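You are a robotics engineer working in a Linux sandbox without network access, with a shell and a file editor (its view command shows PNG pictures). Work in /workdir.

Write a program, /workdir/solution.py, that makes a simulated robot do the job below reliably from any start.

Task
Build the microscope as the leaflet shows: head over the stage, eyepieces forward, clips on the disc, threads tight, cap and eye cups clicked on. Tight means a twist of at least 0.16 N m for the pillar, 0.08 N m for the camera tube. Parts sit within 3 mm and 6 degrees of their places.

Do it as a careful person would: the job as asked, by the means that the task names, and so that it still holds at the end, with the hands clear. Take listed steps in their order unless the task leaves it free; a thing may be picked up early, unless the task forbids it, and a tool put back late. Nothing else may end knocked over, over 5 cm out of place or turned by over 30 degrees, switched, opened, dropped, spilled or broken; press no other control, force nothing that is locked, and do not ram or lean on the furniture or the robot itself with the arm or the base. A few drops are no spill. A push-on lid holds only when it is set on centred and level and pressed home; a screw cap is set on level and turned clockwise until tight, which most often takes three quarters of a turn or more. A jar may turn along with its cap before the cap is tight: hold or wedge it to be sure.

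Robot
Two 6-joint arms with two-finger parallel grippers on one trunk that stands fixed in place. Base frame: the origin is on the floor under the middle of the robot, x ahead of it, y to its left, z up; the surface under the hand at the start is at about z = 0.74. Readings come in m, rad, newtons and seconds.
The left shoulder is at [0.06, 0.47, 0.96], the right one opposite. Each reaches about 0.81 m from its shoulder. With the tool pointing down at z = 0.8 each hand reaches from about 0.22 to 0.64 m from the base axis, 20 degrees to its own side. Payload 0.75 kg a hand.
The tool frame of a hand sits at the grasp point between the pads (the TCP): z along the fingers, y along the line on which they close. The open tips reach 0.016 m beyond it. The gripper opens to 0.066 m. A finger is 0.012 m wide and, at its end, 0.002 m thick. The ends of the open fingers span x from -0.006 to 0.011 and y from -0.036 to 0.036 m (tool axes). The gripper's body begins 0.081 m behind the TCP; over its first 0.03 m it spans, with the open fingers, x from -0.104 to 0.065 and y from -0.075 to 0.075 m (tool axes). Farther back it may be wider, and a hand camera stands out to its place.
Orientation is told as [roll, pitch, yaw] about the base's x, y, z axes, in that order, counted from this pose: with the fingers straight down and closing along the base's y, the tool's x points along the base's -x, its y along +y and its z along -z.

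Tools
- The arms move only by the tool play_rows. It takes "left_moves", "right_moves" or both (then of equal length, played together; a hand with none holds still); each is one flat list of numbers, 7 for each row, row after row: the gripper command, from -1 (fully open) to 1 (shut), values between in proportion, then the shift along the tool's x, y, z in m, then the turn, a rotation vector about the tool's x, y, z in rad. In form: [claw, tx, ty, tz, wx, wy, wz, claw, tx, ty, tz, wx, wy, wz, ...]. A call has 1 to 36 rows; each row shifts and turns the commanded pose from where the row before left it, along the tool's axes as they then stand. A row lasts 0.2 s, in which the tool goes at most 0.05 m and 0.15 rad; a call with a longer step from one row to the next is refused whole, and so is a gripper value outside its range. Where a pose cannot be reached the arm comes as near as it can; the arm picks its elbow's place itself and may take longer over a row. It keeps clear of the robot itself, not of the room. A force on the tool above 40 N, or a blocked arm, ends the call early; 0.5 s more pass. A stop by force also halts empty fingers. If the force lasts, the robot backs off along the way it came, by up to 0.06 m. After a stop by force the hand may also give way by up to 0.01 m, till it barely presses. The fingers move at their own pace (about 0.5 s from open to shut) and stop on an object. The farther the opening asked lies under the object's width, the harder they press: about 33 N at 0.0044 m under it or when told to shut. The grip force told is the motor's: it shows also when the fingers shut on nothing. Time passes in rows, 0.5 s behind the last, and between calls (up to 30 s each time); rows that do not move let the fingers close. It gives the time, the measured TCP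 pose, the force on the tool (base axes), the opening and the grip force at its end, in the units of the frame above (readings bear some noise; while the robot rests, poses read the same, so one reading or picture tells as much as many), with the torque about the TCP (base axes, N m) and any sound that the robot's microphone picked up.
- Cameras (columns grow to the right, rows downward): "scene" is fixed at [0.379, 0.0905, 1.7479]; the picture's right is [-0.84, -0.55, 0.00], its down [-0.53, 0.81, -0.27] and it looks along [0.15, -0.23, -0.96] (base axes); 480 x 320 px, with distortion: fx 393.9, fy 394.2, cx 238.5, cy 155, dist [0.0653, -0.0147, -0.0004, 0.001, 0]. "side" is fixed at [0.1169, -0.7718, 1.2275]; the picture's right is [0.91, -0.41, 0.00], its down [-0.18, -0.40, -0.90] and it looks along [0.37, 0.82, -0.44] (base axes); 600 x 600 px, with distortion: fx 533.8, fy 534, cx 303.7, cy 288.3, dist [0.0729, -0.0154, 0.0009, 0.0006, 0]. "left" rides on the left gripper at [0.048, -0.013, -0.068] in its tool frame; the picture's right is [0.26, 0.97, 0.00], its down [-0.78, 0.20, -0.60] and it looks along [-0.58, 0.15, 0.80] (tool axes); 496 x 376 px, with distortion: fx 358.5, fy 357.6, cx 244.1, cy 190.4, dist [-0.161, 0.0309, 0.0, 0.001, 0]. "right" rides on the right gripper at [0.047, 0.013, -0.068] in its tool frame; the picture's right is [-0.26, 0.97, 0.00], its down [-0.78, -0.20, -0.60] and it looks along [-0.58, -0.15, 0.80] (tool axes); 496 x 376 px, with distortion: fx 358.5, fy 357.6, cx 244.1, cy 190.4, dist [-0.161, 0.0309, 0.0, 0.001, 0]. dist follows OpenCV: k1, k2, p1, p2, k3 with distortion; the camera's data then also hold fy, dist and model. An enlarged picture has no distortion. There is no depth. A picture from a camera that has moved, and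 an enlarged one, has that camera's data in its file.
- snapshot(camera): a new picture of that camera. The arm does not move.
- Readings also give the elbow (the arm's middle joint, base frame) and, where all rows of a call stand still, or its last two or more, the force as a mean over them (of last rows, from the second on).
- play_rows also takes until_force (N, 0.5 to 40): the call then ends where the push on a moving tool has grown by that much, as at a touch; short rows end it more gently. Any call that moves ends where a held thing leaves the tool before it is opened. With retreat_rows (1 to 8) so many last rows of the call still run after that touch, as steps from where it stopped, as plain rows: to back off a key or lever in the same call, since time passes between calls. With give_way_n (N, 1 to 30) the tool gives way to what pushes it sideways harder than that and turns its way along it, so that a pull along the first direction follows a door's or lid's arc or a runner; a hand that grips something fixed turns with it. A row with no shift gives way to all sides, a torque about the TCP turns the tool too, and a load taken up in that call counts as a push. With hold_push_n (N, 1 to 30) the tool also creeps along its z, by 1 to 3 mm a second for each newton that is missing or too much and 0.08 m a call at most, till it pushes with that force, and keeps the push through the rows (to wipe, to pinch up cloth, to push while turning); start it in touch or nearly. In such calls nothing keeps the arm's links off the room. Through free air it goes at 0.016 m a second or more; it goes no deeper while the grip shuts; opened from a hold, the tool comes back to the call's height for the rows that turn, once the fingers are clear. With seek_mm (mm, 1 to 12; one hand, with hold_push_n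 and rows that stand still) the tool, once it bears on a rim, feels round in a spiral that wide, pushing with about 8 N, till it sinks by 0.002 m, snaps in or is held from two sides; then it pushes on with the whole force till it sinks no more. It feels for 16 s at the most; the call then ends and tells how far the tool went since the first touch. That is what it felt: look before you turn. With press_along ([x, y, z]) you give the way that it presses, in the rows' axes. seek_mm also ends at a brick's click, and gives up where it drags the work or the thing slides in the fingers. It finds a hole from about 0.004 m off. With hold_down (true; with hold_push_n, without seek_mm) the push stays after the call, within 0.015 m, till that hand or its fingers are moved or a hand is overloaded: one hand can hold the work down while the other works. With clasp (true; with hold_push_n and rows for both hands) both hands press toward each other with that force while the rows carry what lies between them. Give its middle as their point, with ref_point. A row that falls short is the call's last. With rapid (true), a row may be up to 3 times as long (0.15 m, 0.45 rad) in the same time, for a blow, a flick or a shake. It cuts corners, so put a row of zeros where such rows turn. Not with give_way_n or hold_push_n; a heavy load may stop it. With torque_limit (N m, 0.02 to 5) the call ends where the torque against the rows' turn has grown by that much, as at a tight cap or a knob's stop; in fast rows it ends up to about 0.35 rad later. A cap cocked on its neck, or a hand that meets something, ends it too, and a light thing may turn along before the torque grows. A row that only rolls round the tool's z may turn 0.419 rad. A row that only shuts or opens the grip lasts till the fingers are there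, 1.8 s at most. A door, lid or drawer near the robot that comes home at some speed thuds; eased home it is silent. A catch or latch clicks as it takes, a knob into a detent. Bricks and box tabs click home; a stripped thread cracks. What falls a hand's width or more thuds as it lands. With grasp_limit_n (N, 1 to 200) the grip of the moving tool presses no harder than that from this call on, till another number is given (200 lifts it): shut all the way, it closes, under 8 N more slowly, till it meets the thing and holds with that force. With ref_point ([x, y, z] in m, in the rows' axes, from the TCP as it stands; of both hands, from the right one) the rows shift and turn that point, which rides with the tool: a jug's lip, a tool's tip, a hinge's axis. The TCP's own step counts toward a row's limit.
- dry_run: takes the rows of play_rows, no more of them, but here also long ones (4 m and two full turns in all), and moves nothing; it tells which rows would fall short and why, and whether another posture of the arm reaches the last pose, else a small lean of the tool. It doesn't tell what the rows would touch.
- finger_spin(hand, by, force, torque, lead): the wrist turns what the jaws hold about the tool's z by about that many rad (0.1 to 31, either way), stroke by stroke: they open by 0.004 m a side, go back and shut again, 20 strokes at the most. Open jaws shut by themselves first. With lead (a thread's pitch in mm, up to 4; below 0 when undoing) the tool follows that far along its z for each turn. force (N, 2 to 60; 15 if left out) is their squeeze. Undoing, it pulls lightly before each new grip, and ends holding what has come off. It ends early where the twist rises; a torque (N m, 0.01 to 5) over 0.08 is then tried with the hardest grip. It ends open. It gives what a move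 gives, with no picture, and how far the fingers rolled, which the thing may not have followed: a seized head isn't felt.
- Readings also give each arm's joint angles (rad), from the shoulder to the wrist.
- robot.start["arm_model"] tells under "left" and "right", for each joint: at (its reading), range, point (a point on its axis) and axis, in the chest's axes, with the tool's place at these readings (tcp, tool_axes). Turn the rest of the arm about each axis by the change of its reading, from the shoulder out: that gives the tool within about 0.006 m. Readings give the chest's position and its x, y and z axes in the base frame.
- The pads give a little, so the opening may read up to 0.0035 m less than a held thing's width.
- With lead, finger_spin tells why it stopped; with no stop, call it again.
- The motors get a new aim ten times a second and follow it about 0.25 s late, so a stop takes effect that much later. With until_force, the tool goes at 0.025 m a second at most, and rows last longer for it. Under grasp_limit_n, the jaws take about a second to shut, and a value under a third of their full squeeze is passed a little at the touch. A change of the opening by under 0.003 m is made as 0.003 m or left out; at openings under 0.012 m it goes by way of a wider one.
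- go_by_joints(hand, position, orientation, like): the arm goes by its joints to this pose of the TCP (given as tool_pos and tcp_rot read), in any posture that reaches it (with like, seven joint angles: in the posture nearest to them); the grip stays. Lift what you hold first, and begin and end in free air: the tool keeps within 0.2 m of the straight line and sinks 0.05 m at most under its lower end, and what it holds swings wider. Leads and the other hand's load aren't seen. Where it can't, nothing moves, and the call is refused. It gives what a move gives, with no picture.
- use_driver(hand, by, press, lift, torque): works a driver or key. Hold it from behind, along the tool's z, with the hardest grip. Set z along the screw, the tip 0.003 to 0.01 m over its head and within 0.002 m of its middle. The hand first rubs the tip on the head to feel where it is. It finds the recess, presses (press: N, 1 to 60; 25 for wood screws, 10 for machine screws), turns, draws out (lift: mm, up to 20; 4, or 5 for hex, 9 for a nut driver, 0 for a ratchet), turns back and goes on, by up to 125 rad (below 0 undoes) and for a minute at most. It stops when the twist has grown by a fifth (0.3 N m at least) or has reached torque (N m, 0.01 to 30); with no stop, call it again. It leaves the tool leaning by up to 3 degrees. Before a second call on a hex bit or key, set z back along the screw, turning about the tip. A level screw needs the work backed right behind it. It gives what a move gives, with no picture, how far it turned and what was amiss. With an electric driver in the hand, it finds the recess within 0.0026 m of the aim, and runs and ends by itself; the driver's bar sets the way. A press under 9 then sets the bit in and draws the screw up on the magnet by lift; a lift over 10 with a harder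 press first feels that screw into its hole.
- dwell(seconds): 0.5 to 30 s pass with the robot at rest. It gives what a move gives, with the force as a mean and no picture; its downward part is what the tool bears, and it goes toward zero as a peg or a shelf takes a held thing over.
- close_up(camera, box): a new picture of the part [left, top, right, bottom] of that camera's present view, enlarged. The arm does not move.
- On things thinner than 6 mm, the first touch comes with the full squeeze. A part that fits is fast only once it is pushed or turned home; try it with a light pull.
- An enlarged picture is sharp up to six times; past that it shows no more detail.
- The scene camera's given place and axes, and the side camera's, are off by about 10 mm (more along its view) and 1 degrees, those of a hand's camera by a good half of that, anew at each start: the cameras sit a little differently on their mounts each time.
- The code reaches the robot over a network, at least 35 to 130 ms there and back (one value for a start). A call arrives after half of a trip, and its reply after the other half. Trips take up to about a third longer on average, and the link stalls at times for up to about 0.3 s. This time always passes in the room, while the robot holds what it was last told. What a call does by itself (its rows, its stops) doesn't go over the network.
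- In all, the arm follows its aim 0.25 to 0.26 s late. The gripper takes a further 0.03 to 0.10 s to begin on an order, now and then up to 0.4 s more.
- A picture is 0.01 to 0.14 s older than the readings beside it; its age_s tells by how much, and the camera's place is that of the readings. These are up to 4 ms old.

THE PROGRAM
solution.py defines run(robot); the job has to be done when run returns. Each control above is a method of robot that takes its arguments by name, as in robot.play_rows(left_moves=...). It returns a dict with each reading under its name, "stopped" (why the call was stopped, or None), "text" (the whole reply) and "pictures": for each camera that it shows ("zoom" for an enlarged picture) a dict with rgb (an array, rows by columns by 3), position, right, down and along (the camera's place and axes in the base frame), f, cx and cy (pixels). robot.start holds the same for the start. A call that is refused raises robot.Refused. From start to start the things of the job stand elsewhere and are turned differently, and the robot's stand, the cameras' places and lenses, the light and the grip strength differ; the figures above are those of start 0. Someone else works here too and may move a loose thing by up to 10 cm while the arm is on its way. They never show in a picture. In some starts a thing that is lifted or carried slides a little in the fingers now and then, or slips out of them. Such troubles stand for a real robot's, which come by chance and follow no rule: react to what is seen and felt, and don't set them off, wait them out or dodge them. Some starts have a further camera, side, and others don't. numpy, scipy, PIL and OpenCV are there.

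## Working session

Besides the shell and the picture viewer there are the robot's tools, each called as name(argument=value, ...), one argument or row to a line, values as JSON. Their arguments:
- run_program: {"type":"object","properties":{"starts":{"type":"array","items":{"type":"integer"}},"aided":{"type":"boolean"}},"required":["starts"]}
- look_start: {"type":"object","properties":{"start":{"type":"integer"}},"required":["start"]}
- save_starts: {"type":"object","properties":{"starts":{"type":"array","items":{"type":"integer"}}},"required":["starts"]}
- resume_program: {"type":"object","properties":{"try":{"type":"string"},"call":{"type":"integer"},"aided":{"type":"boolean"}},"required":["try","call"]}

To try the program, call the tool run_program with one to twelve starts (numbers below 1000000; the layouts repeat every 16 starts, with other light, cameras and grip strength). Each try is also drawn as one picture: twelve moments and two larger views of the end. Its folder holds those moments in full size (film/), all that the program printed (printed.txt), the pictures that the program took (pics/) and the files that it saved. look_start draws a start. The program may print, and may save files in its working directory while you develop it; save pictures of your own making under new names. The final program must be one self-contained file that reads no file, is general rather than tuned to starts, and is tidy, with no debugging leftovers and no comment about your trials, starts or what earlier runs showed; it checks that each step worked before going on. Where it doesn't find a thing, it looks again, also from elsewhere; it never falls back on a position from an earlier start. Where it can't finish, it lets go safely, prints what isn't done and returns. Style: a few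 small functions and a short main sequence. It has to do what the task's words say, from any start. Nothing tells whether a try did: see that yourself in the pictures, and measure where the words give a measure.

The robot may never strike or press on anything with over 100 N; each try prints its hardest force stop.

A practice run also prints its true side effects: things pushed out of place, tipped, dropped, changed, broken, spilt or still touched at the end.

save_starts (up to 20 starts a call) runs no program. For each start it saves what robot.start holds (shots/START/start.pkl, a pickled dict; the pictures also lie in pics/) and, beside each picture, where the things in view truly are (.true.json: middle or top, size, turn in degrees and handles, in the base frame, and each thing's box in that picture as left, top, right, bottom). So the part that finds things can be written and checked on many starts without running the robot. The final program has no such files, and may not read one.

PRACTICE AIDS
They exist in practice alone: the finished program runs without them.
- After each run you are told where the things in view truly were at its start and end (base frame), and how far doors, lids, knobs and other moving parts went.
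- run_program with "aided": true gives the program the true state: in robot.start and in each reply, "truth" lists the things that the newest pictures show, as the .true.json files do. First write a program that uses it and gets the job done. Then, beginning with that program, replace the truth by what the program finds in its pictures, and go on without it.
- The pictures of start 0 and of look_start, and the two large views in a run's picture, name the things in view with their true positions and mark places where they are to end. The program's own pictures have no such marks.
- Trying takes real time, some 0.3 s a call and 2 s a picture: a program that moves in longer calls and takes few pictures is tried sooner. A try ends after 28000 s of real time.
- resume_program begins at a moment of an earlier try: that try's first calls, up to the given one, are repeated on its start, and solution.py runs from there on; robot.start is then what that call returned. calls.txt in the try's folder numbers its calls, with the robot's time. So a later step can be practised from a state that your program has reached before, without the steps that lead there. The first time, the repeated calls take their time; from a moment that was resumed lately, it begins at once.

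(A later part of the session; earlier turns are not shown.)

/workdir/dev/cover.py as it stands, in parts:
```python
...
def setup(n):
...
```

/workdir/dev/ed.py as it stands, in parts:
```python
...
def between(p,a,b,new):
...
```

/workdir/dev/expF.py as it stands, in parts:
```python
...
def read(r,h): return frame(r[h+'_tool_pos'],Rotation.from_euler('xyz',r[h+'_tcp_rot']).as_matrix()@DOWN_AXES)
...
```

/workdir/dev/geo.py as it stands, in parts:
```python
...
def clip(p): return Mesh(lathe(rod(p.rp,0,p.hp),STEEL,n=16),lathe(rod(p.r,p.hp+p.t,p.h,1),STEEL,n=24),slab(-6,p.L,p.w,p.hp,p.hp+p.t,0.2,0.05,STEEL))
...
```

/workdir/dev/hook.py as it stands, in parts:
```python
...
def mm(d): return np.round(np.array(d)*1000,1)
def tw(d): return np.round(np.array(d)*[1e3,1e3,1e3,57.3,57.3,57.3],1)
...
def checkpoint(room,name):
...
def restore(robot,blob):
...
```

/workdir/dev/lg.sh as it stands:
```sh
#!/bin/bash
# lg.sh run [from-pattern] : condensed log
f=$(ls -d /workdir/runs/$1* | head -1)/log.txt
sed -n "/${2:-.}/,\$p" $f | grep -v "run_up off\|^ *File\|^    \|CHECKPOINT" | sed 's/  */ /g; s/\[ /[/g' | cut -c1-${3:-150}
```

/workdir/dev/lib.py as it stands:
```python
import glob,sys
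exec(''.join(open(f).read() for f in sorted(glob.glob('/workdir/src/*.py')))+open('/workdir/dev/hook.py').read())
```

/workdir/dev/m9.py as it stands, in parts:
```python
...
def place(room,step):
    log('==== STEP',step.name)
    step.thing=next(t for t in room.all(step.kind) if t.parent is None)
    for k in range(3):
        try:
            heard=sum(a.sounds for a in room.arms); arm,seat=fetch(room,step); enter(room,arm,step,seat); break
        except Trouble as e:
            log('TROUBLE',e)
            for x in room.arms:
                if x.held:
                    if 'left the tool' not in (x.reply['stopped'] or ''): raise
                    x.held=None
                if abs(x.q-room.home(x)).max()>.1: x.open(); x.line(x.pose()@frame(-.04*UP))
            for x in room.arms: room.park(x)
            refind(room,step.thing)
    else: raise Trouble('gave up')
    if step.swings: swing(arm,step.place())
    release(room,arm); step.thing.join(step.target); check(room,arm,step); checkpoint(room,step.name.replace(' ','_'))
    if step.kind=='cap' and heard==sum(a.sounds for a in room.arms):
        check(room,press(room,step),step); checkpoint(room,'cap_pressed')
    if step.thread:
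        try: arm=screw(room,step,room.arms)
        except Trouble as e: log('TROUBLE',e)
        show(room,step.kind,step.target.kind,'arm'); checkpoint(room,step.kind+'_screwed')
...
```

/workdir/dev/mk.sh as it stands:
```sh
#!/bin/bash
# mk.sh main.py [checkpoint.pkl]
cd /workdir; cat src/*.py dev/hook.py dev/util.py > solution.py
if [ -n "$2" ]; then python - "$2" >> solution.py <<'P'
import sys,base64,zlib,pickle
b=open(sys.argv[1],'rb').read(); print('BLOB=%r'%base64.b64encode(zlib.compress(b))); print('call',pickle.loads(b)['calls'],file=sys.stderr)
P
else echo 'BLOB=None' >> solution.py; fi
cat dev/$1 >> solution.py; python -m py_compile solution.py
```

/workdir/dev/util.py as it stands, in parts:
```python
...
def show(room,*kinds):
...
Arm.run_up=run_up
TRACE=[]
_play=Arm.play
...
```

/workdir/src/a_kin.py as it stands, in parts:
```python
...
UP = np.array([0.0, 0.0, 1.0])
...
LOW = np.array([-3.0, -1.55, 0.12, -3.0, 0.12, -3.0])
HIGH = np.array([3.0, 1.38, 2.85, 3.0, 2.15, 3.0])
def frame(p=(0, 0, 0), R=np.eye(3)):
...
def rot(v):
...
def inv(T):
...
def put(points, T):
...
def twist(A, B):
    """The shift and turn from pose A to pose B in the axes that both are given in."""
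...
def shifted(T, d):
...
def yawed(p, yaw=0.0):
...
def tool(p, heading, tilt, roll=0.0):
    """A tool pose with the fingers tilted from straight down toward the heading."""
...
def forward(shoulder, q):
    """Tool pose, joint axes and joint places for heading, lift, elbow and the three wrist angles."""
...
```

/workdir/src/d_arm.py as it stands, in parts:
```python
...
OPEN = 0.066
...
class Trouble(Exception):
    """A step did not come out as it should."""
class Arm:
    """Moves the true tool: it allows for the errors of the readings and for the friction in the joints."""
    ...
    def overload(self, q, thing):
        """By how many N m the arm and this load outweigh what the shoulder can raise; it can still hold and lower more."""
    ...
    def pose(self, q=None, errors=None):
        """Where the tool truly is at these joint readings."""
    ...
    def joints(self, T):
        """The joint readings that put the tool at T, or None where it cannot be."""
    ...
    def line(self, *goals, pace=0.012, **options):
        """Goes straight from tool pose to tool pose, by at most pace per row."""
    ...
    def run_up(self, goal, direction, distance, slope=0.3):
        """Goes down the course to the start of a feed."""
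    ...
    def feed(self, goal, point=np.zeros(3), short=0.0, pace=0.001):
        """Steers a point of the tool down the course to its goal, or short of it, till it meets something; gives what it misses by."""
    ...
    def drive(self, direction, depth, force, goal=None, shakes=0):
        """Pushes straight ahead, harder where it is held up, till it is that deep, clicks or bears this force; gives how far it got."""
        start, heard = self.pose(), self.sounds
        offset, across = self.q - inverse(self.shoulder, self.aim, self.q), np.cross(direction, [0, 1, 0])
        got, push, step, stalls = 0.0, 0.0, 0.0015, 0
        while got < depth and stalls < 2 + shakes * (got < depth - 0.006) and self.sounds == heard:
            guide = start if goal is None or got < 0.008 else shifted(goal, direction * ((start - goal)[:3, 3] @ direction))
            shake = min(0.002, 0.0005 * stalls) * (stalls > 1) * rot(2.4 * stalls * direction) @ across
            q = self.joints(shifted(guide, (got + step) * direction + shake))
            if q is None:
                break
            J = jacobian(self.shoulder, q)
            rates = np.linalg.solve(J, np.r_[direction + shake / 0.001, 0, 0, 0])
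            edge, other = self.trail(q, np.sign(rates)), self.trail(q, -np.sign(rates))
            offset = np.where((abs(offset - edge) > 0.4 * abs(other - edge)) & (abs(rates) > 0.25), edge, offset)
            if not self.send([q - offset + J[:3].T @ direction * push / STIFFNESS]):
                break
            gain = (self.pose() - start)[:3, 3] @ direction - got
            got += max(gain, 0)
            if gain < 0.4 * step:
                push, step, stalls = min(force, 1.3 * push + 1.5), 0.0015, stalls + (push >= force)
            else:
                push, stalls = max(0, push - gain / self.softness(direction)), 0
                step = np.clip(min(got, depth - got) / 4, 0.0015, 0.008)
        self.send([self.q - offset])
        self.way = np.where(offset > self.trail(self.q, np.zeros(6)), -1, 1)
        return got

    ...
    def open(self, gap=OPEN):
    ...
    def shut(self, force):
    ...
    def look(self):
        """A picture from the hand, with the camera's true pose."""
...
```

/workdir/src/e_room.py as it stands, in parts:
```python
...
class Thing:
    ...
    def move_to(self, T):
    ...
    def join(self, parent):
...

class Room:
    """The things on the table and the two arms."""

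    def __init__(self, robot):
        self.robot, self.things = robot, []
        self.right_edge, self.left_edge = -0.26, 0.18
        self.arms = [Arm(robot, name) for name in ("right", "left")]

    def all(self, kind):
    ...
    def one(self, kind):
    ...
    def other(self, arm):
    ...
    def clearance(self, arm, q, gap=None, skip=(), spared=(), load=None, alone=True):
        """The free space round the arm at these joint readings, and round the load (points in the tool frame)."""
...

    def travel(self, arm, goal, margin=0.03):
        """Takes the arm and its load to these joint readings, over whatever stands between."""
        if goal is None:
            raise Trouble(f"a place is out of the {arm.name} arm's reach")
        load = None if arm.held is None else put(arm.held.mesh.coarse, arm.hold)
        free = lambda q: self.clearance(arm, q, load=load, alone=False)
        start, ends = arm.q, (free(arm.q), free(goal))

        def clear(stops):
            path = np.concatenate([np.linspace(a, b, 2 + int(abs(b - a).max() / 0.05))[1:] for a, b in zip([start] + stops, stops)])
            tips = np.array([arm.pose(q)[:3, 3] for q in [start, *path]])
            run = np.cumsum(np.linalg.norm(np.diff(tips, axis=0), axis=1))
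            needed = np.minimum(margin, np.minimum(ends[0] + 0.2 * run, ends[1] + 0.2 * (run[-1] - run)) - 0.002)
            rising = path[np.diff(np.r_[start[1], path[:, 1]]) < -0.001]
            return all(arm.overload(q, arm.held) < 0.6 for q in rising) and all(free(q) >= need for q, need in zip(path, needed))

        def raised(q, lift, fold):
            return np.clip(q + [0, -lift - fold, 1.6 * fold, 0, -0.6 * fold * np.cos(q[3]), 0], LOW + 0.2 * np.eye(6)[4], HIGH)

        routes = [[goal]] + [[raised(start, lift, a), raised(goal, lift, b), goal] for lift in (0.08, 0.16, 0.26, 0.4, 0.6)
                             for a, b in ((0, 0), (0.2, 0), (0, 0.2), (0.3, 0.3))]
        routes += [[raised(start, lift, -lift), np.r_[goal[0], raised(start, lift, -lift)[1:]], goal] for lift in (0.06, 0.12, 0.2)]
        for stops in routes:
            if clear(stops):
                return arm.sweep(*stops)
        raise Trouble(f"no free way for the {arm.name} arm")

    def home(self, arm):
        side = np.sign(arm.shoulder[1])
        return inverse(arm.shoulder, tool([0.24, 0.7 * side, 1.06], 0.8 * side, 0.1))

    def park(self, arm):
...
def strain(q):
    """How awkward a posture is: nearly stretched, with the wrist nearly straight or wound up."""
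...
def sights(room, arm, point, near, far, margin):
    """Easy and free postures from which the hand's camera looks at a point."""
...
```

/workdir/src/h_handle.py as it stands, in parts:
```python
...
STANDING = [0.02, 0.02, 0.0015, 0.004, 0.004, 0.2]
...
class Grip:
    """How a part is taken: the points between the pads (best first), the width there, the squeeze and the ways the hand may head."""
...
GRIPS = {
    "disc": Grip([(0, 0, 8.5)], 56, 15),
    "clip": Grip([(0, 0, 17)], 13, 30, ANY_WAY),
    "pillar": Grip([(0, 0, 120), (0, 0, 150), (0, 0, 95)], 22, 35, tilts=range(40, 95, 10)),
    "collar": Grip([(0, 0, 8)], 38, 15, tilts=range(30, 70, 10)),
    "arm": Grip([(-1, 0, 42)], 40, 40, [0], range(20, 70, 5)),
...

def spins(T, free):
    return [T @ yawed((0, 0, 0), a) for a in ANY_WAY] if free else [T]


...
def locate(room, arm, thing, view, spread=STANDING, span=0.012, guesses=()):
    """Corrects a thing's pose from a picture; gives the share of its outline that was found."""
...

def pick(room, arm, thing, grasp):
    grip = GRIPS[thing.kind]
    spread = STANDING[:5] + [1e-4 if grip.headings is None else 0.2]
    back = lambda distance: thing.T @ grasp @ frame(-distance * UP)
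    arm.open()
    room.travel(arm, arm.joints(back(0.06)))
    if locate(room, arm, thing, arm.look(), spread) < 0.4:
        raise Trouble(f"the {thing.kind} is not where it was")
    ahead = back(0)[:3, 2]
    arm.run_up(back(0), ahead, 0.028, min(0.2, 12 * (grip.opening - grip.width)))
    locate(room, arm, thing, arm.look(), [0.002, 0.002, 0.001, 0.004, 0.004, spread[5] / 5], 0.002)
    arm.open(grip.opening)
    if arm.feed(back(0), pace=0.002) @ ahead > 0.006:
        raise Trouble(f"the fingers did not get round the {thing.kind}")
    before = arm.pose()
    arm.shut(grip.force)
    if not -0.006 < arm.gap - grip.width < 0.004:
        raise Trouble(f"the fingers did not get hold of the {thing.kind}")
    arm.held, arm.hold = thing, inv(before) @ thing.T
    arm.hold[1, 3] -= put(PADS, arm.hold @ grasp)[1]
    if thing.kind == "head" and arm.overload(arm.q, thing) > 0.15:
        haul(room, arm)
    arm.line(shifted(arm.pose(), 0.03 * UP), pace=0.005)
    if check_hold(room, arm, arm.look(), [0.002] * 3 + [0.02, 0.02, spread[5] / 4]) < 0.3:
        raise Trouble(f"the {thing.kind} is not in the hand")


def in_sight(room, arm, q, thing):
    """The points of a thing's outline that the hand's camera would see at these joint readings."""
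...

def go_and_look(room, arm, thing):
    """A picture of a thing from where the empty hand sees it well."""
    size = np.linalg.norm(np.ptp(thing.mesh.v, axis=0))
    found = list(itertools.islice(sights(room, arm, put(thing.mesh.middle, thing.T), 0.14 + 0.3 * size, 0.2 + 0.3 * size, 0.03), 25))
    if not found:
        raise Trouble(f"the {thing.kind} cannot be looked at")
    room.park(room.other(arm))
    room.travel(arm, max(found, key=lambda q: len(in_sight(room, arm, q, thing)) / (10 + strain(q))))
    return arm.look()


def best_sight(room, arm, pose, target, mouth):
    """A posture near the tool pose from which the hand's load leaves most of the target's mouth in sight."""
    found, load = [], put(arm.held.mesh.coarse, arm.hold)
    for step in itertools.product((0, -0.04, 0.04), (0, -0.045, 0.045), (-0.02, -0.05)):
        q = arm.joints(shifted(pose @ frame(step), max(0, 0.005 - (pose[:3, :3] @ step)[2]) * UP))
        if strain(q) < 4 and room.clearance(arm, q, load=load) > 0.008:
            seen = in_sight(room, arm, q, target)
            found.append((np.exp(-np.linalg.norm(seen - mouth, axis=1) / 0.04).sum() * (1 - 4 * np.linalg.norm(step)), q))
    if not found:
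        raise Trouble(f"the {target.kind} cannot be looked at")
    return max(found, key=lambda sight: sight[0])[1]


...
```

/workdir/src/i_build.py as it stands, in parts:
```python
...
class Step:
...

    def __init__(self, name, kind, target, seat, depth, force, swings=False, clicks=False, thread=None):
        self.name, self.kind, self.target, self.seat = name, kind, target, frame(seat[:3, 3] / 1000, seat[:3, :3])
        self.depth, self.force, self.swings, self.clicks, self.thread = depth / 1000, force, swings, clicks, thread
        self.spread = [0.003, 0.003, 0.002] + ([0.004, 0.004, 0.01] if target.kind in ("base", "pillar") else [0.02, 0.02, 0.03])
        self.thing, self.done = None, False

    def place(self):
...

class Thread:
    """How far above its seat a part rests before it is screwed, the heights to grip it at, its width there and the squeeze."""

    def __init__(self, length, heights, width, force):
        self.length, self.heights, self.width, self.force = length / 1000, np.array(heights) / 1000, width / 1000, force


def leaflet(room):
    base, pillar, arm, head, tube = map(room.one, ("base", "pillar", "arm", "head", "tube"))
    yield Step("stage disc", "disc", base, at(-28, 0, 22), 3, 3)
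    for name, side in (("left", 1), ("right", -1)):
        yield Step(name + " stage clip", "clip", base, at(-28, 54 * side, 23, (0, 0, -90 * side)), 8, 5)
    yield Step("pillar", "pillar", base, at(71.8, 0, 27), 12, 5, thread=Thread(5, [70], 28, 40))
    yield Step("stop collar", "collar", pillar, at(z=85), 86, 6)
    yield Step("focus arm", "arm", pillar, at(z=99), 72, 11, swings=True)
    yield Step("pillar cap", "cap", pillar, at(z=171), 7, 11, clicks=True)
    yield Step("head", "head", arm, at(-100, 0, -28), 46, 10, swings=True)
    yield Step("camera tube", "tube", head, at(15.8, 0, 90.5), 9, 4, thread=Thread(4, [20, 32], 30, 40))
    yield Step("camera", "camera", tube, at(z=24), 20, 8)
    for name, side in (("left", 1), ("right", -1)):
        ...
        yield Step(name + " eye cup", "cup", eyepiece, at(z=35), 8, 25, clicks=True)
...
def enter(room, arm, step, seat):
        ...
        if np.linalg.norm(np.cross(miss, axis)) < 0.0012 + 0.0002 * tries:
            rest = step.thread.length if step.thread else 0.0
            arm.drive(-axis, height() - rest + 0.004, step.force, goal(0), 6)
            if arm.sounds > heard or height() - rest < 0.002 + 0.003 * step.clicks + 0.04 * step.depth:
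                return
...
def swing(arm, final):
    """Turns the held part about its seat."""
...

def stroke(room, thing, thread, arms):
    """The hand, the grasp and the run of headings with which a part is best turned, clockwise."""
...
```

```bash
cd /workdir && bash dev/lg.sh 040 "stroke 16" | head -48 | grep -v "TRUE arm"; python dev/mont.py a 3 496 runs/040_start13/v016.jpg runs/040_start13/v03[2345].jpg $(ls runs/040_start13/v*.jpg | tail -1)
```

```text
[1013 1319s] stroke 16 0.07 [0.5 -1.2 3.2] [-5. -4.8 0.1] [0.05 -0.13 0.05] 29.0
[1015 1319s] TRUE head [476.2 -54.4 835. ] yaw -12.0 tilt 1 z [0.835, 0.956]
[1015 1319s] TRUE tube [490. -57. 927.] yaw -15.0 tilt 1 z [0.927, 0.972]
[1018 1322s] locate head v32 q0.77 [-0.4 0.4 -0.4 0. 0. -0.3] at [475.6 -54.9 835. ]
[1021 1329s] stroke 17 0.14 [0.8 -1.7 3. ] [-4.1 -3.4 -0.2] [0.09 -0.16 0.12] 29.0
[1023 1329s] TRUE head [476.1 -49.4 835. ] yaw -28.0 tilt 1 z [0.835, 0.956]
[1023 1329s] TRUE tube [489. -56. 927.] yaw -79.0 tilt 1 z [0.927, 0.972]
[1026 1332s] locate head v33 q0.33 [-1.2 0.4 0. -0. 0. 0.4] at [474.5 -54.5 835. ]
[1029 1339s] stroke 18 0.27 [4.5 -6.1 2.6] [-7.1 -3.1 0.7] [0.07 0.11 0.21] 28.8
[1031 1339s] TRUE head [480.8 -36.3 836. ] yaw -81.0 tilt 1 z [0.836, 0.957]
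[1031 1339s] TRUE tube [484. -51. 928.] yaw 218.0 tilt 1 z [0.928, 0.973]
[1034 1343s] locate head v34 q0.14 [0. 0. 0. 0. 0. 0.] at [474.5 -54.5 835. ]
[1037 1350s] stroke 19 0.38 [12.7 -13.2 3.2] [-9.2 0. 0.3] [0.35 0.17 0.27] 28.5
[1039 1350s] TRUE head [486.5 -27. 836. ] yaw 241.0 tilt 3 z [0.836, 0.96]
[1039 1350s] TRUE tube [482. -42. 928.] yaw 180.0 tilt 3 z [0.928, 0.974]
[1042 1353s] locate head v35 q0.11 [0. 0. 0. 0. 0. 0.] at [474.5 -54.5 835. ]
[1045 1355s] TRUE head [478.5 -41.8 835. ] yaw 252.0 tilt 1 z [0.835, 0.957]
[1045 1355s] TRUE tube [473. -57. 927.] yaw 191.0 tilt 1 z [0.927, 0.971]
[1045 1355s] ==== STEP camera
[1045 1355s] plan camera direct R50^ h0 [19 69 52 66 30 93] [57 37 69 -51 50 -100] cost 0.8 cpu 0.6
[1049 1369s] locate camera v36 q0.84 [1.7 1.1 0.9 0. 0. -0. ] at [665.7 -140.9 742.9]
[1051 1371s] locate camera v37 q0.84 [-0.1 -0.3 -0. 0.1 0. -0. ] at [665.6 -141.1 742.9]
[1060 1379s] feed 8 miss [0.3 -0.3 1.3] [0.5 0. 0.5] F [-5.4 -1.7 2.9]
[1063 1383s] hold camera v38 q0.84 [-0.2 -0.2 0.3 0.2 0. 0. ] gap 38.9
[1066 1397s] hold camera v39 q0.86 [0.1 0. -0. 0.1 -0.2 0. ] gap 38.9
[1066 1397s] locate tube v39 q0.42 [6.5 5.3 1.5 -0.6 0.6 -0. ] at [494.2 -51.9 927.4]
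[1069 1401s] feed 1 miss [2.9 -0.7 -7.8] [-0.1 -0.1 0.8] F [0.5 1.5 1. ]
[1070 1401s] hold camera v40 q0.85 [-0.1 0. -0. 0. 0.1 -0. ] gap 38.9
[1070 1401s] locate tube v40 q0.00 [0. 0. 0. 0. 0. 0.] at [494.2 -51.9 927.4]
[1076 1406s] feed 6 miss [0. -0.4 -0.5] [-0.1 -0.2 0.8] F [-0.3 0.5 0.6]
[1090 1418s] drive 14 of 24.5 8 N got 1.6 [3.1 2.6 -1.3 0.3 -1. -1.4] F [-2.4 -4.7 -2.2] 
[1094 1423s] feed 2 miss [2.4 -0.4 -7.4] [-0.3 0. 0.4] F [0.1 1. 1.9]
[1095 1423s] hold camera v41 q0.85 [-1.9 -0.2 0.2 -0.2 3.1 -0. ] gap 38.9
[1095 1423s] locate tube v41 q0.00 [0. 0. 0. 0. 0. 0.] at [494.2 -51.9 927.4]
[1102 1430s] feed 7 miss [-0.4 -0. -0.2] [-0.1 -3. 0.4] F [0.3 0.6 0.1]
[1124 1448s] drive 22 of 24.6 8 N got 4.4 [4.5 1. -3.5 0.9 -0.9 -1.8] F [-3.2 -5.8 -2. ] 
[1129 1454s] feed 3 miss [1.6 -0.1 -6.6] [-0.2 0.2 0.8] F [0.3 1.9 1.5]
[1130 1454s] hold camera v42 q0.89 [-7.2 -0.4 1.5 -0.6 11.9 -0.2] gap 38.9
[1130 1454s] locate tube v42 q0.00 [0. 0. 0. 0. 0. 0.] at [494.2 -51.9 927.4]
[1135 1458s] feed 5 miss [2.4 2.4 0.9] [0.9 -11.9 1. ] F [-0.7 -2.3 -0.7]
[1139 1464s] feed 3 miss [2.1 -1.1 -6.2] [-0.7 0.4 0.8] F [-0.8 0.8 0.4]
[1140 1464s] hold camera v43 q0.88 [-0.1 0. 0. 0. 0. 0. ] gap 38.9
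[1140 1464s] locate tube v43 q0.31 [0.4 0.1 0.2 -0. 0. -0. ] at [494.7 -51.7 927.6]
```

View /workdir/pics/a.png

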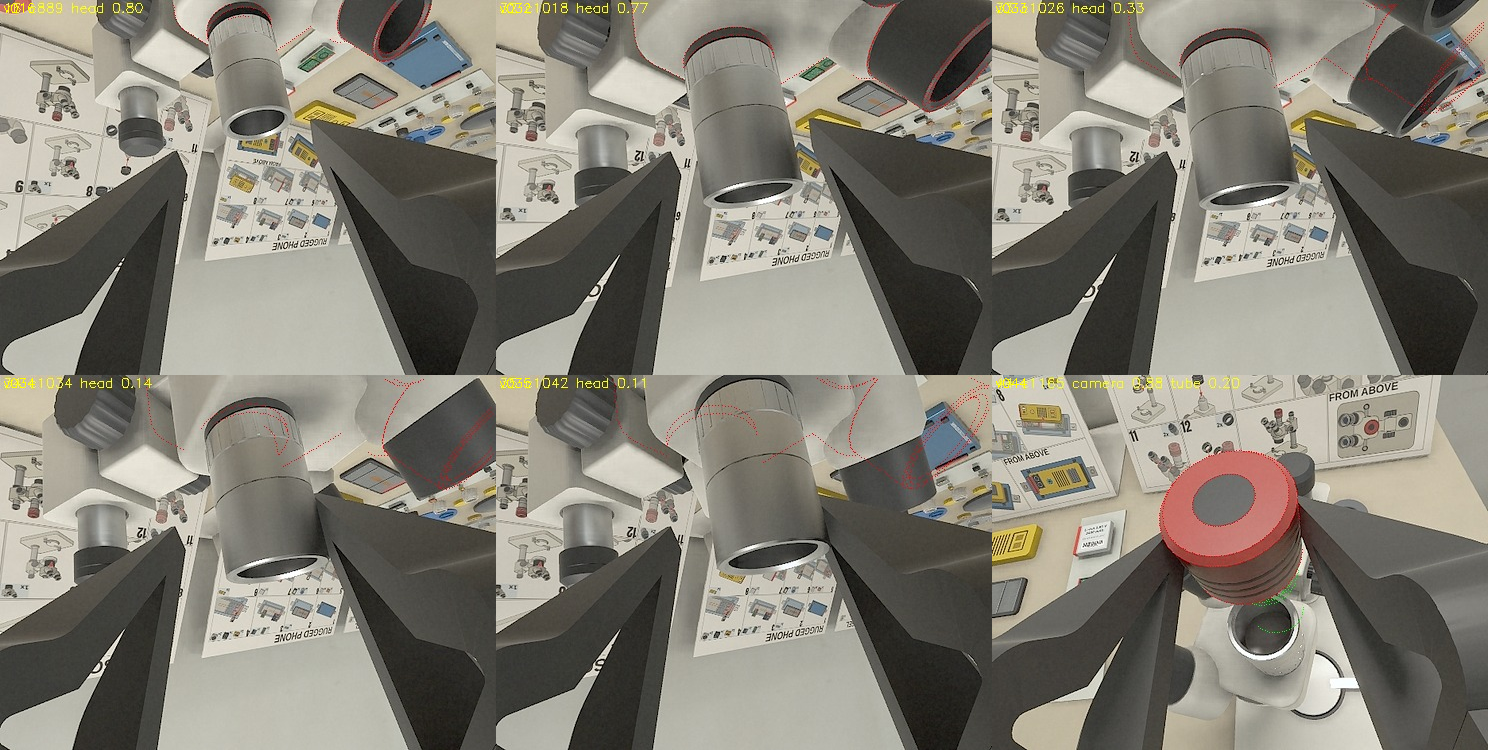

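```bash
cd /workdir && python - <<'E'
from dev.ed import *
between('src/h_handle.py','def pick(','    arm.held, arm.hold = thing','''def reach_for(room, arm, thing, grasp, grip, mark, spread):
    """Puts the open fingers round a thing, guided by the sight of the mark: the thing itself or what it rides on."""
    back = lambda distance: thing.T @ grasp @ frame(-distance * UP)
    arm.open()
    room.travel(arm, arm.joints(back(0.06)))
    if locate(room, arm, mark, arm.look(), spread) < 0.35:
        raise Trouble(f"the {mark.kind} is not where it was")
    ahead = back(0)[:3, 2]
    arm.run_up(back(0), ahead, 0.028, min(0.2, 12 * (grip.opening - grip.width)))
    locate(room, arm, mark, arm.look(), np.minimum(spread, [0.002, 0.002, 0.001, 0.004, 0.004, 0.04]), 0.002)
    arm.open(grip.opening)
    if arm.feed(back(0), pace=0.002) @ ahead > 0.006:
        raise Trouble(f"the fingers did not get round the {thing.kind}")


def close_on(arm, thing, grip):
    arm.shut(grip.force)
    if not -0.006 < arm.gap - grip.width < 0.004:
        raise Trouble(f"the fingers did not get hold of the {thing.kind}")


def pick(room, arm, thing, grasp):
    grip = GRIPS[thing.kind]
    spread = STANDING[:5] + [1e-4 if grip.headings is None else 0.2]
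    reach_for(room, arm, thing, grasp, grip, thing, spread)
    before = arm.pose()
    close_on(arm, thing, grip)
''')
between('src/h_handle.py','def go_and_look(','def best_sight(','''def go_and_look(room, arm, *things):
    """A picture from where the empty hand sees these things well."""
    points = np.concatenate([put(thing.mesh.v, thing.T) for thing in things])
    middle, distance = (points.min(0) + points.max(0)) / 2, 0.13 + 0.4 * np.linalg.norm(np.ptp(points, axis=0))
    found = list(itertools.islice(sights(room, arm, middle, distance, distance + 0.05, 0.03), 20))
    if not found:
        raise Trouble(f"the {things[0].kind} cannot be looked at")
    room.park(room.other(arm))
    room.travel(arm, max(found, key=lambda q: np.prod([len(in_sight(room, arm, q, thing)) for thing in things]) / (6 + strain(q))))
    return arm.look()


''')
sub('src/h_handle.py','''def spins(''','''TWISTS = {
    "pillar": Grip([(0, 0, 70)], 28, 200, tilts=range(30, 91, 10)),
    "tube": Grip([(0, 0, 20), (0, 0, 32)], 30, 200, tilts=range(30, 91, 10)),
    "head": Grip([(0, 0, 9), (0, 0, 13)], 49.6, 200, tilts=range(70, 91, 5)),
}


def spins(''')
between('src/i_build.py','class Thread:','def leaflet(','')
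sub('src/i_build.py','clicks=False, thread=None):','clicks=False, thread=0):')
sub('src/i_build.py','force, swings, clicks, thread\n','force, swings, clicks, thread / 1000\n')
sub('src/i_build.py','thread=Thread(5, [70], 28, 40)','thread=5')
sub('src/i_build.py','thread=Thread(4, [20, 32], 30, 40)','thread=4')
sub('src/i_build.py','''            rest = step.thread.length if step.thread else 0.0
            arm.drive(-axis, height() - rest + 0.004, step.force, goal(0), 6)
            if arm.sounds > heard or height() - rest <''','''            arm.drive(-axis, height() - step.thread + 0.001 + 0.003 * step.clicks, step.force, goal(0), 6)
            if arm.sounds > heard or height() - step.thread <''')
sub('src/d_arm.py','stalls < 2 + shakes * (got < depth - 0.006)','stalls < 2 + shakes * (got < min(0.008, depth - 0.0035) or got < depth - 0.006)')
between('src/i_build.py','def stroke(',None,'''def stroke(room, thing, arms):
    """The hand, the grasp and the clockwise run of headings with which an upright part is best turned."""
    grip, options = TWISTS[thing.kind], []
    for arm, point, tilt, roll in itertools.product(arms, grip.points, grip.tilts, (0, np.pi)):
        grasp, run = tool(point, 0, tilt, roll) @ frame(-0.008 * UP), []
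        for a in np.arctan2(*(thing.T[:3, 3] - arm.shoulder)[1::-1]) + np.radians(range(120, -121, -8)):
            postures = [arm.joints(yawed(thing.T[:3, 3], a) @ grasp @ frame(-back * UP)) for back in (0, 0.06)]
            if max(map(strain, postures)) > 4 or min(room.clearance(arm, q, grip.opening, spared=[thing, thing.parent], alone=len(arms) > 1)
                                                     for q in postures) < 0.004:
                run = []
                continue
            run = (run[-8:] if run and abs(postures[0] - run[-1][1]).max() < 0.45 else []) + [(a, postures[0])]
            options.append((len(run) + 2 * tilt - max(strain(q) for _, q in run), arm, grasp, [a for a, _ in run]))
    if not options or len(max(options, key=lambda option: option[0])[3]) < 4:
        raise Trouble(f"no hand can turn the {thing.kind}")
    return max(options, key=lambda option: option[0])[1:]


def reach_round(room, arm, thing, grasp, heading):
    mark = thing if thing.kind == "head" else thing.parent
    spread = [0.004, 0.004, 0.002] + ([0.02, 0.02, 0.06] if mark.kind == "head" else [0.004, 0.004, 0.02])
    reach_for(room, arm, thing, inv(thing.T) @ yawed(thing.T[:3, 3], heading) @ grasp, TWISTS[thing.kind], mark, spread)


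def let_go(arm):
    arm.open(min(OPEN, arm.gap + 0.018))
    arm.line(arm.pose() @ frame(-0.06 * UP), pace=0.008)


def screw(room, step, arms):
    """Turns a part down its thread, stroke by stroke, till the twist has risen and the fingers slip on it."""
    thing, grip = step.thing, TWISTS[step.kind]
    arm, grasp, run = stroke(room, thing, arms)
    hand, middle = lambda a: yawed(thing.T[:3, 3], a) @ grasp, len(run) // 2
    log('screw',arm.name,np.degrees(run[::len(run)-1]),np.degrees(np.arccos(-grasp[2,2])),grasp[2,0]>0)
    if len(arms) > 1:
        room.park(room.other(arm))
    reach_round(room, arm, thing, grasp, run[middle])
    twists, tight = [], 0
    while tight < 2 and len(twists) * (run[0] - run[-1]) < 10 * np.pi:
        arm.line(*map(hand, run[middle::-1]), pace=0.03)
        close_on(arm, thing, grip)
        arm.line(*map(hand, run[1:]), pace=0.03)
        twists.append((arm.torque + np.cross((arm.pose() - thing.T)[:3, 3], arm.force))[2])
        tight = tight + 1 if len(twists) > 4 and twists[-1] > np.median(twists) + 0.09 else 0
        log('stroke',len(twists),'%.2f'%twists[-1],tw(twist(arm.pose(),hand(run[-1])))[:3],arm.force,mm(arm.gap)); len(twists)>15 and show(room,step.kind,step.target.kind)
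        arm.open(grip.opening)
        arm.line(*map(hand, run[:middle - 1:-1]), pace=0.03)
        locate(room, arm, step.target, arm.look(), np.minimum(step.spread, 0.003) * [1, 1, 0.3, 1, 1, 15], 0.006)
    let_go(arm)
    thing.T = step.place()
    if tight < 2:
        raise Trouble(f"the {step.kind} did not get tight")
    return arm


def screw_on_head(room, step):
    """Screws with the nearer hand while the other one keeps the head from turning along."""
    head = step.target
    turner, holder = sorted(room.arms, key=lambda arm: np.linalg.norm(head.T[:3, 3] - arm.shoulder))
    room.park(turner)
    _, grasp, run = stroke(room, head, [holder])
    log('holder',holder.name,np.degrees(run[::len(run)-1]),np.degrees(np.arccos(-grasp[2,2])),grasp[2,0]>0)
    reach_round(room, holder, head, grasp, np.median(run))
    close_on(holder, head, TWISTS["head"])
    room.park(screw(room, step, [turner]))
    let_go(holder)
    return holder


def over_stage(room):
    """The head's proper pose."""
    return room.one("base").T @ frame((-0.0282, 0, 0.098))


def straighten(room):
    """Turns the head and the focus arm till the head stands over the stage with its eyepieces forward."""
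    base, bracket, head = map(room.one, ("base", "arm", "head"))
    arm, grasp, run = stroke(room, head, room.arms)
    for tries in range(6):
        view = go_and_look(room, arm, head, base)
        for thing, spread in ((base, [0.004, 0.004, 0.002, 0.004, 0.004, 0.02]), (head, [0.003, 0.006, 0.002, 0.02, 0.02, 0.1])):
            if locate(room, arm, thing, view, spread) < 0.4:
                raise Trouble(f"the {thing.kind} is not where it was")
        miss = twist(np.eye(4), inv(over_stage(room)) @ head.T)
        bracket.T = bracket.parent.T @ frame(0.099 * UP, base.T[:3, :3] @ bracket.parent.T[:3, :3].T @ rot(-miss[1] / 0.1 * UP))
        log('ASKEW',tw(miss),arm.name,np.degrees(run[::len(run)-1]),np.degrees(np.arccos(-grasp[2,2])),grasp[2,0]>0); show(room,'base','arm','head')
        if abs(miss[1]) < 0.0008 + 0.0002 * tries and abs(miss[5]) < 0.018 + 0.004 * tries:
            return
        turn = np.clip(-miss[5], run[-1] - run[0], run[0] - run[-1])
        reach_round(room, arm, head, grasp, np.median(run) - turn / 2)
        before = arm.pose()
        close_on(arm, head, TWISTS["head"])
        hold = inv(arm.pose()) @ shifted(head.T, (arm.pose() - before)[:3, 3] * 0 + before[:3, 1] * ((arm.pose() - head.T)[:3, 3] @ before[:3, 1]))
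        goal = frame(head.T[:3, 3] - miss[1] * base.T[:3, 1], rot(turn * UP) @ head.T[:3, :3]) @ inv(hold)
        for _ in range(2):
            arm.line(goal, pace=0.004); log(' left',tw(twist(arm.pose(),goal)),arm.force)
        head.move_to(arm.pose() @ hold)
        let_go(arm)
    raise Trouble("the head does not stay over the stage")
''')
sub('dev/m9.py','''        try: arm=screw(room,step,room.arms)
''','''        try: arm=screw(room,step,room.arms) if step.kind=='pillar' else screw_on_head(room,step)
''')
sub('dev/m9.py',"if step.swings: swing(arm,step.place())","if step.swings: swing(arm,over_stage(room) if step.kind=='head' else step.place())")
sub('dev/m9.py',"    if step.thread:\n","    if step.kind=='head': straighten(room); checkpoint(room,'straight')\n    if step.thread:\n")
s=open('dev/m9.py').read(); open('dev/m9.py','w').write(s+"    straighten(room); checkpoint(room,'end')\n    for a in room.arms: room.park(a)\n")
sub('src/i_build.py','(arm.pose() - before)[:3, 3] * 0 + before[:3, 1] * ((arm.pose() - head.T)[:3, 3] @ before[:3, 1])','arm.pose()[:3, 1] * ((arm.pose() - head.T)[:3, 3] @ arm.pose()[:3, 1])')
sub('src/i_build.py','''        before = arm.pose()
        close_on(arm, head''','''        close_on(arm, head''')
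sub('src/i_build.py','''bracket.parent.T @ frame(0.099 * UP, base.T[:3, :3] @ bracket.parent.T[:3, :3].T @ rot(-miss[1] / 0.1 * UP))''','''frame(bracket.T[:3, 3], base.T[:3, :3] @ rot(-miss[1] / 0.1 * UP))''')
E
cat > dev/t.py <<'E'
exec(open('dev/cover.py').read().split("if __name__")[0])
def log(*a): pass
for n in map(int,sys.argv[1:]):
    room=setup(n); room.left_edge=max(.18,room.one('head').T[1,3]+.055)
    for a in room.arms: a.reply=dict(clock=0)
    out=''
    txt=lambda r:'%s %s t%d%s '%(r[0].name[0],np.degrees(r[2][::len(r[2])-1]).round(),round(np.degrees(np.arccos(-r[1][2,2]))),'^'*int(r[1][2,0]>0))
    for step in leaflet(room):
        c=[t for t in room.all(step.kind) if t.parent is None]
        if not c: continue
        t=c[0]; t.move_to(step.place()); t.join(step.target)
        try:
            if step.kind=='pillar': out+='P:'+txt(stroke(room,t,room.arms))
            if step.kind=='head': out+='H:'+txt(stroke(room,t,room.arms))
            if step.kind=='tube':
                head=step.target; turner,holder=sorted(room.arms,key=lambda arm:np.linalg.norm(head.T[:3,3]-arm.shoulder))
                r=stroke(room,head,[holder]); out+='hold:'+txt(r); holder.q=holder.joints(yawed(head.T[:3,3],np.median(r[2]))@r[1]); holder.reading=holder.pose()
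                out+='T:'+txt(stroke(room,t,[turner]))
        except Trouble as e: out+=str(e)
        for a in room.arms: a.q=room.home(a); a.reading=a.pose()
    try: out+='END:'+txt(stroke(room,room.one('head'),room.arms))
    except Trouble as e: out+=str(e)
    print(n,out,flush=True)
E
(python dev/t.py 0 1 2 3 4 5 6 7 > /tmp/a.txt 2>&1 & python dev/t.py 8 9 10 11 12 13 14 15 > /tmp/b.txt 2>&1; wait); cat /tmp/a.txt /tmp/b.txt | sed 's/  */ /g'
```

```text
0 P:r [68. 4.] t40 H:r [ 35. -21.] t75 hold:l [ -1. -41.] t75 T:r [105. 57.] t60 END:r [ 27. -21.] t85 
1 P:r [68. 4.] t40 H:r [ 35. -29.] t75 hold:l [ -3. -43.] t70 T:r [113. 65.] t60 END:r [83. 51.] t80^ 
2 P:l [ -4. -52.] t40 H:l [ 22. -34.] t75 hold:r [88. 56.] t80^ T:l [ -9. -73.] t40 END:l [ 14. -26.] t90 
3 P:r [77. 13.] t40 H:r [ 37. -27.] t75 hold:l [-59. -99.] t80^ T:r [75. 11.] t40 END:l [-59. -99.] t80^ 
4 P:r [71. 7.] t40 H:r [ 37. -27.] t75 hold:l [ 5. -43.] t70 T:r [116. 68.] t60 END:r [93. 61.] t90 
5 P:r [67. 3.] t40 H:r [ 32. -32.] t75 hold:l [-58. -82.] t80^ T:r [71. 7.] t40 END:r [ 24. -24.] t90 
6 P:r [70. 6.] t40 H:r [ 36. -20.] t75 hold:l [ -0. -40.] t85 T:r [83. 19.] t40 END:r [ 28. -12.] t85 
7 P:r [70. 6.] t30 H:r [ 28. -36.] t80 hold:l [ -6. -46.] t80 T:r [91. 27.] t40 END:r [92. 60.] t80^ 
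8 P:r [62. 14.] t40 H:r [ 34. -22.] t75 hold:l [ -8. -40.] t85 T:r [89. 25.] t40 END:r [ 26. -14.] t90 
9 P:r [62. 14.] t40 H:r [ 36. -20.] t75 hold:l [ -0. -40.] t80 T:r [75. 11.] t30 END:r [100. 60.] t90 
10 P:r [62. 14.] t40 H:r [ 33. -23.] t75 hold:l [ -8. -40.] t80 T:r [73. 9.] t30 END:r [105. 49.] t80^ 
11 P:r [62. 14.] t40 H:r [ 34. -30.] t70 hold:l [ -9. -41.] t85 T:r [89. 25.] t40 END:r [106. 50.] t80^ 
12 P:r [85. 21.] t40 H:r [ 27. -37.] t80 hold:l [ -6. -46.] t75 T:r [122. 58.] t60 END:r [91. 51.] t80^ 
13 P:r [70. 6.] t40 H:r [ 36. -28.] t75 hold:l [ -3. -43.] t80 T:r [91. 27.] t40 END:r [92. 52.] t80^ 
14 P:r [70. 6.] t40 H:r [ 36. -28.] t70 hold:l [ -4. -44.] t80 T:r [91. 27.] t40 END:r [100. 60.] t80^ 
15 P:r [68. 4.] t40 H:r [ 33. -31.] t70 hold:l [-12. -44.] t80 T:r [88. 24.] t40 END:r [89. 49.] t80^ 
```

```bash
cd /workdir && bash dev/mk.sh m9.py runs/037_start13/cp_cap_pressed.pkl
```

```text
call 742
```

resume_program(
  try="037_start13",
  call=742,
  aided=true,
)

```text
start 13: the program ran to its end; ended at 1089 s after 95 calls; force stops 0; side effects: none; picture: runs/041_start13/film.png
truly, at the start (base frame, m): microscope base middle [0.514, -0.059, 0.759], turned -91.0 degrees; stage disc middle [0.239, 0.054, 0.744], turned -94.0 degrees; stage clip middle [0.333, 0.083, 0.759], turned 175.0 degrees; stage clip middle [0.329, 0.037, 0.759], turned 175.0 degrees; stop collar middle [0.261, -0.069, 0.747], turned -98.0 degrees; focus arm middle [0.522, -0.216, 0.766], turned -75.0 degrees; microscope head middle [0.501, 0.11, 0.8], turned -92.0 degrees; eyepiece middle [0.339, -0.022, 0.765], turned -95.0 degrees; eyepiece middle [0.334, -0.082, 0.765], turned -95.0 degrees; microscope camera middle [0.664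, -0.142, 0.767], turned -91.0 degrees; pillar middle [0.631, 0.097, 0.837], turned -104.0 degrees; pillar cap middle [0.248, -0.126, 0.748], turned -68.0 degrees; eye cup middle [0.255, -0.213, 0.748], turned -103.0 degrees; eye cup middle [0.378, -0.261, 0.748], turned -85.0 degrees; camera tube middle [0.351, -0.167, 0.762], turned -75.0 degrees; eyepiece rest middle [0.341, -0.002, 0.748], turned -95.0 degrees
truly, at the end (base frame, m): microscope base middle [0.501, -0.067, 0.759], turned -96.0 degrees; stage disc middle [0.473, -0.064, 0.766], turned -172.0 degrees; stage clip middle [0.477, -0.024, 0.774], turned -96.0 degrees; stage clip middle [0.469, -0.104, 0.774], turned 86.0 degrees; stop collar middle [0.573, -0.074, 0.859], turned 128.0 degrees; focus arm middle [0.517, -0.067, 0.891], turned -97.0 degrees; microscope head middle [0.462, -0.06, 0.895], turned -96.0 degrees; eyepiece middle [0.34, -0.021, 0.765], turned -95.0 degrees; eyepiece middle [0.334, -0.08, 0.765], turned -95.0 degrees; microscope camera middle [0.664, -0.142, 0.767], turned -91.0 degrees; pillar middle [0.573, -0.074, 0.856], turned -110.0 degrees; pillar cap middle [0.573, -0.074, 0.946], turned 144.0 degrees; eye cup middle [0.255, -0.213, 0.748], turned -103.0 degrees; eye cup middle [0.378, -0.261, 0.748], turned -85.0 degrees; camera tube middle [0.351, -0.167, 0.762], turned -75.0 degrees; eyepiece rest middle [0.342, 0.0, 0.748], turned -95.0 degrees
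CRASH Trouble('no free way for the right arm')
```

```bash
cd /workdir && bash dev/lg.sh 041 "drive 2. of 4" | head -12; grep -A14 CRASH runs/041_start13/log.txt | grep "line\|in " | tail -4 | cut -c1-100; cat > dev/t.py <<'E'
exec(open('dev/cover.py').read().split("if __name__")[0])
def log(*a): pass
def load_cp(p): return restore(None,base64.b64encode(zlib.compress(open(p,'rb').read())))
room=load_cp('runs/041_start13/cp_head.pkl'); arm=room.arms[0]
print(np.degrees(arm.q),room.clearance(arm,arm.q),mm(arm.gap))
t=time.time(); [room.clearance(arm,arm.q) for _ in range(100)]; print((time.time()-t)*10,'ms')
for l in(.02,.04,.08,.16): print(l,room.clearance(arm,arm.q-[0,l,0,0,0,0]),room.clearance(arm,arm.joints(arm.pose()@frame(-l/2*UP))) if arm.joints(arm.pose()@frame(-l/2*UP)) is not None else None)
E
python dev/t.py
```

```text
    if sum(t.kind==step.kind for t in step.target.riders)<1+step.name.startswith('right') or step.ki
  File "solution.py", line 1542, in place
  File "solution.py", line 1355, in straighten
  File "solution.py", line 1286, in reach_round
[ 50.23  48.6   42.14 -14.8   75.38  58.52] 0.020909336474357464 66.0
2.678844928741455 ms
0.02 0.026619589677345318 0.022938085102201324
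0.04 0.03227710650696921 0.02509819333919468
0.08 0.04796576173159273 0.036921720203139885
0.16 0.06 0.06
```

```bash
cd /workdir && python - <<'E'
from dev.ed import *
between('src/e_room.py','    def travel(','    def home(','''    def travel(self, arm, goal, margin=0.03):
        """Takes the arm and its load to these joint readings, round whatever stands between."""
        if goal is None:
            raise Trouble(f"a place is out of the {arm.name} arm's reach")
        load = None if arm.held is None else put(arm.held.mesh.coarse, arm.hold)
        room_at = lambda q: self.clearance(arm, q, load=load, alone=False)
        ends = [(arm.pose(q)[:3, 3], room_at(q)) for q in (arm.q, goal)]

        def free(q):
            tip = arm.pose(q)[:3, 3]
            return room_at(q) >= min(margin, *(space + 0.15 * np.linalg.norm(tip - end) - 0.002 for end, space in ends))

        def passable(a, b):
            path = np.linspace(a, b, 2 + int(abs((b - a) * [2, 2, 1.3, 1, 1, 0.6]).max() / 0.05))[1:]
            return (b[1] > a[1] - 0.001 or all(arm.overload(q, arm.held) < 0.6 for q in path)) \\
                and all(free(q) for first in (3, 1, 2, 0) for q in path[first::4])

        arm.sweep(*route(arm.q, goal, waypoints(arm, arm.q), waypoints(arm, goal), passable, arm.name))

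''')
sub('src/e_room.py','class Room:','''def waypoints(arm, q):
    """Postures round this one: first drawn back and raised, then at random."""
    rng = np.random.default_rng(int(arm.reply["clock"]))
    backs = [arm.joints(shifted(arm.pose(q) @ frame(-back * UP), rise * UP)) for back in (0.04, 0.1) for rise in (0.01, 0.08)]
    backs = [b for b in backs if strain(b) < 10 and abs(b - q).max() < 1]
    raised = [q + [0, -lift - fold, 1.6 * fold, 0, -0.6 * fold * np.cos(q[3]), 0] for lift in (0.08, 0.16, 0.3, 0.5) for fold in (0, 0.25, -lift)]
    scattered = (q + size * rng.normal([0, -0.6, 0, 0, 0, 0], [0.5, 0.5, 0.8, 0.7, 0.7, 0.7]) for size in np.linspace(0.1, 0.8, 60))
    return [np.clip(q, LOW + [0, 0, 0.25, 0, 0.15, 0], HIGH) for q in (*raised, *backs, *scattered)]


def route(start, goal, near_start, near_goal, passable, name):
    """The shortest chain of postures, grown from both ends, whose legs are passable."""
    outward, inward, tried = [[start]], [[goal]], set()
    length = lambda chain: np.linalg.norm(np.diff(chain, axis=0) * [2, 2, 1.3, 0.6, 0.6, 0.3], axis=1).sum()
    for first, last in itertools.pairwise((0, 0, 6, 16, 36, 76)):
        for a, b in zip(near_start[first:last], near_goal[first:last]):
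            outward += itertools.islice((chain + [a] for chain in outward[:5] if passable(chain[-1], a)), 1)
            inward += itertools.islice(([b] + chain for chain in inward[:5] if passable(b, chain[0])), 1)
        pairs = set(itertools.product(range(len(outward)), range(len(inward)))) - tried
        for i, j in sorted(pairs, key=lambda pair: length(outward[pair[0]] + inward[pair[1]]))[:200]:
            tried.add((i, j))
            if passable(outward[i][-1], inward[j][0]):
                return outward[i][1:] + inward[j]
    raise Trouble(f"no free way for the {name} arm")


class Room:''')
sub('dev/util.py','TRACE=[]','''_route=route
def route(*a):
    t=time.process_time(); r=_route(*a); t=time.process_time()-t
    if t>4: log(' route',len(r),'cpu %.1f'%t)
    return r
TRACE=[]''')
E
cat > dev/t.py <<'E'
exec(open('dev/cover.py').read().split("if __name__")[0])
def log(*a): pass
def load_cp(p): return restore(None,base64.b64encode(zlib.compress(open(p,'rb').read())))
room=load_cp('runs/041_start13/cp_head.pkl'); head=room.one('head')
def sweep(s,*st): print(len(st),[np.degrees(q).round().astype(int).tolist() for q in st],'%.1fs'%(time.time()-t)); s.q=st[-1]; s.reading=s.pose()
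Arm.sweep=sweep
for arm in room.arms:
    _,g,run=stroke(room,head,[arm])
    for q in [*itertools.islice(sights(room,arm,head.T[:3,3],.2,.3,.03),2)]:
        for goal in (q,arm.joints(yawed(head.T[:3,3],np.median(run))@g@frame(-.06*UP)),room.home(arm)): t=time.time(); room.travel(arm,goal)
E
python dev/t.py
```

```text
3 [[50, 49, 35, -15, 78, 59], [23, 37, 63, 26, 75, -75], [23, 37, 70, 26, 73, -75]] 0.4s
3 [[30, 34, 72, 24, 83, -61], [83, 32, 87, -67, 35, 129], [68, 49, 93, -99, 60, 141]] 4.0s
3 [[83, 32, 87, -67, 35, 129], [68, 23, 72, -34, 58, 98], [-52, -5, 96, 1, 83, -7]] 5.0s
1 [[38, 33, 72, -2, 55, -93]] 0.1s
4 [[41, 28, 67, -8, 52, -92], [68, 23, 72, -34, 58, 98], [83, 32, 87, -67, 35, 129], [68, 49, 93, -99, 60, 141]] 4.4s
3 [[83, 32, 87, -67, 35, 129], [68, 23, 72, -34, 58, 98], [-52, -5, 96, 1, 83, -7]] 5.0s
1 [[-73, 59, 30, 26, 89, -34]] 0.1s
3 [[-73, 40, 53, 26, 81, -34], [-70, 40, 103, 125, 58, -143], [-70, 59, 80, 125, 53, -143]] 0.4s
2 [[-70, 40, 103, 125, 58, -143], [52, -5, 96, -1, 83, 7]] 0.4s
2 [[-60, 51, 32, 0, 73, -62], [-60, 56, 32, 0, 73, -62]] 0.3s
3 [[-60, 37, 55, 0, 64, -62], [-70, 40, 103, 125, 58, -143], [-70, 59, 80, 125, 53, -143]] 0.3s
2 [[-70, 40, 103, 125, 58, -143], [52, -5, 96, -1, 83, 7]] 0.4s
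```

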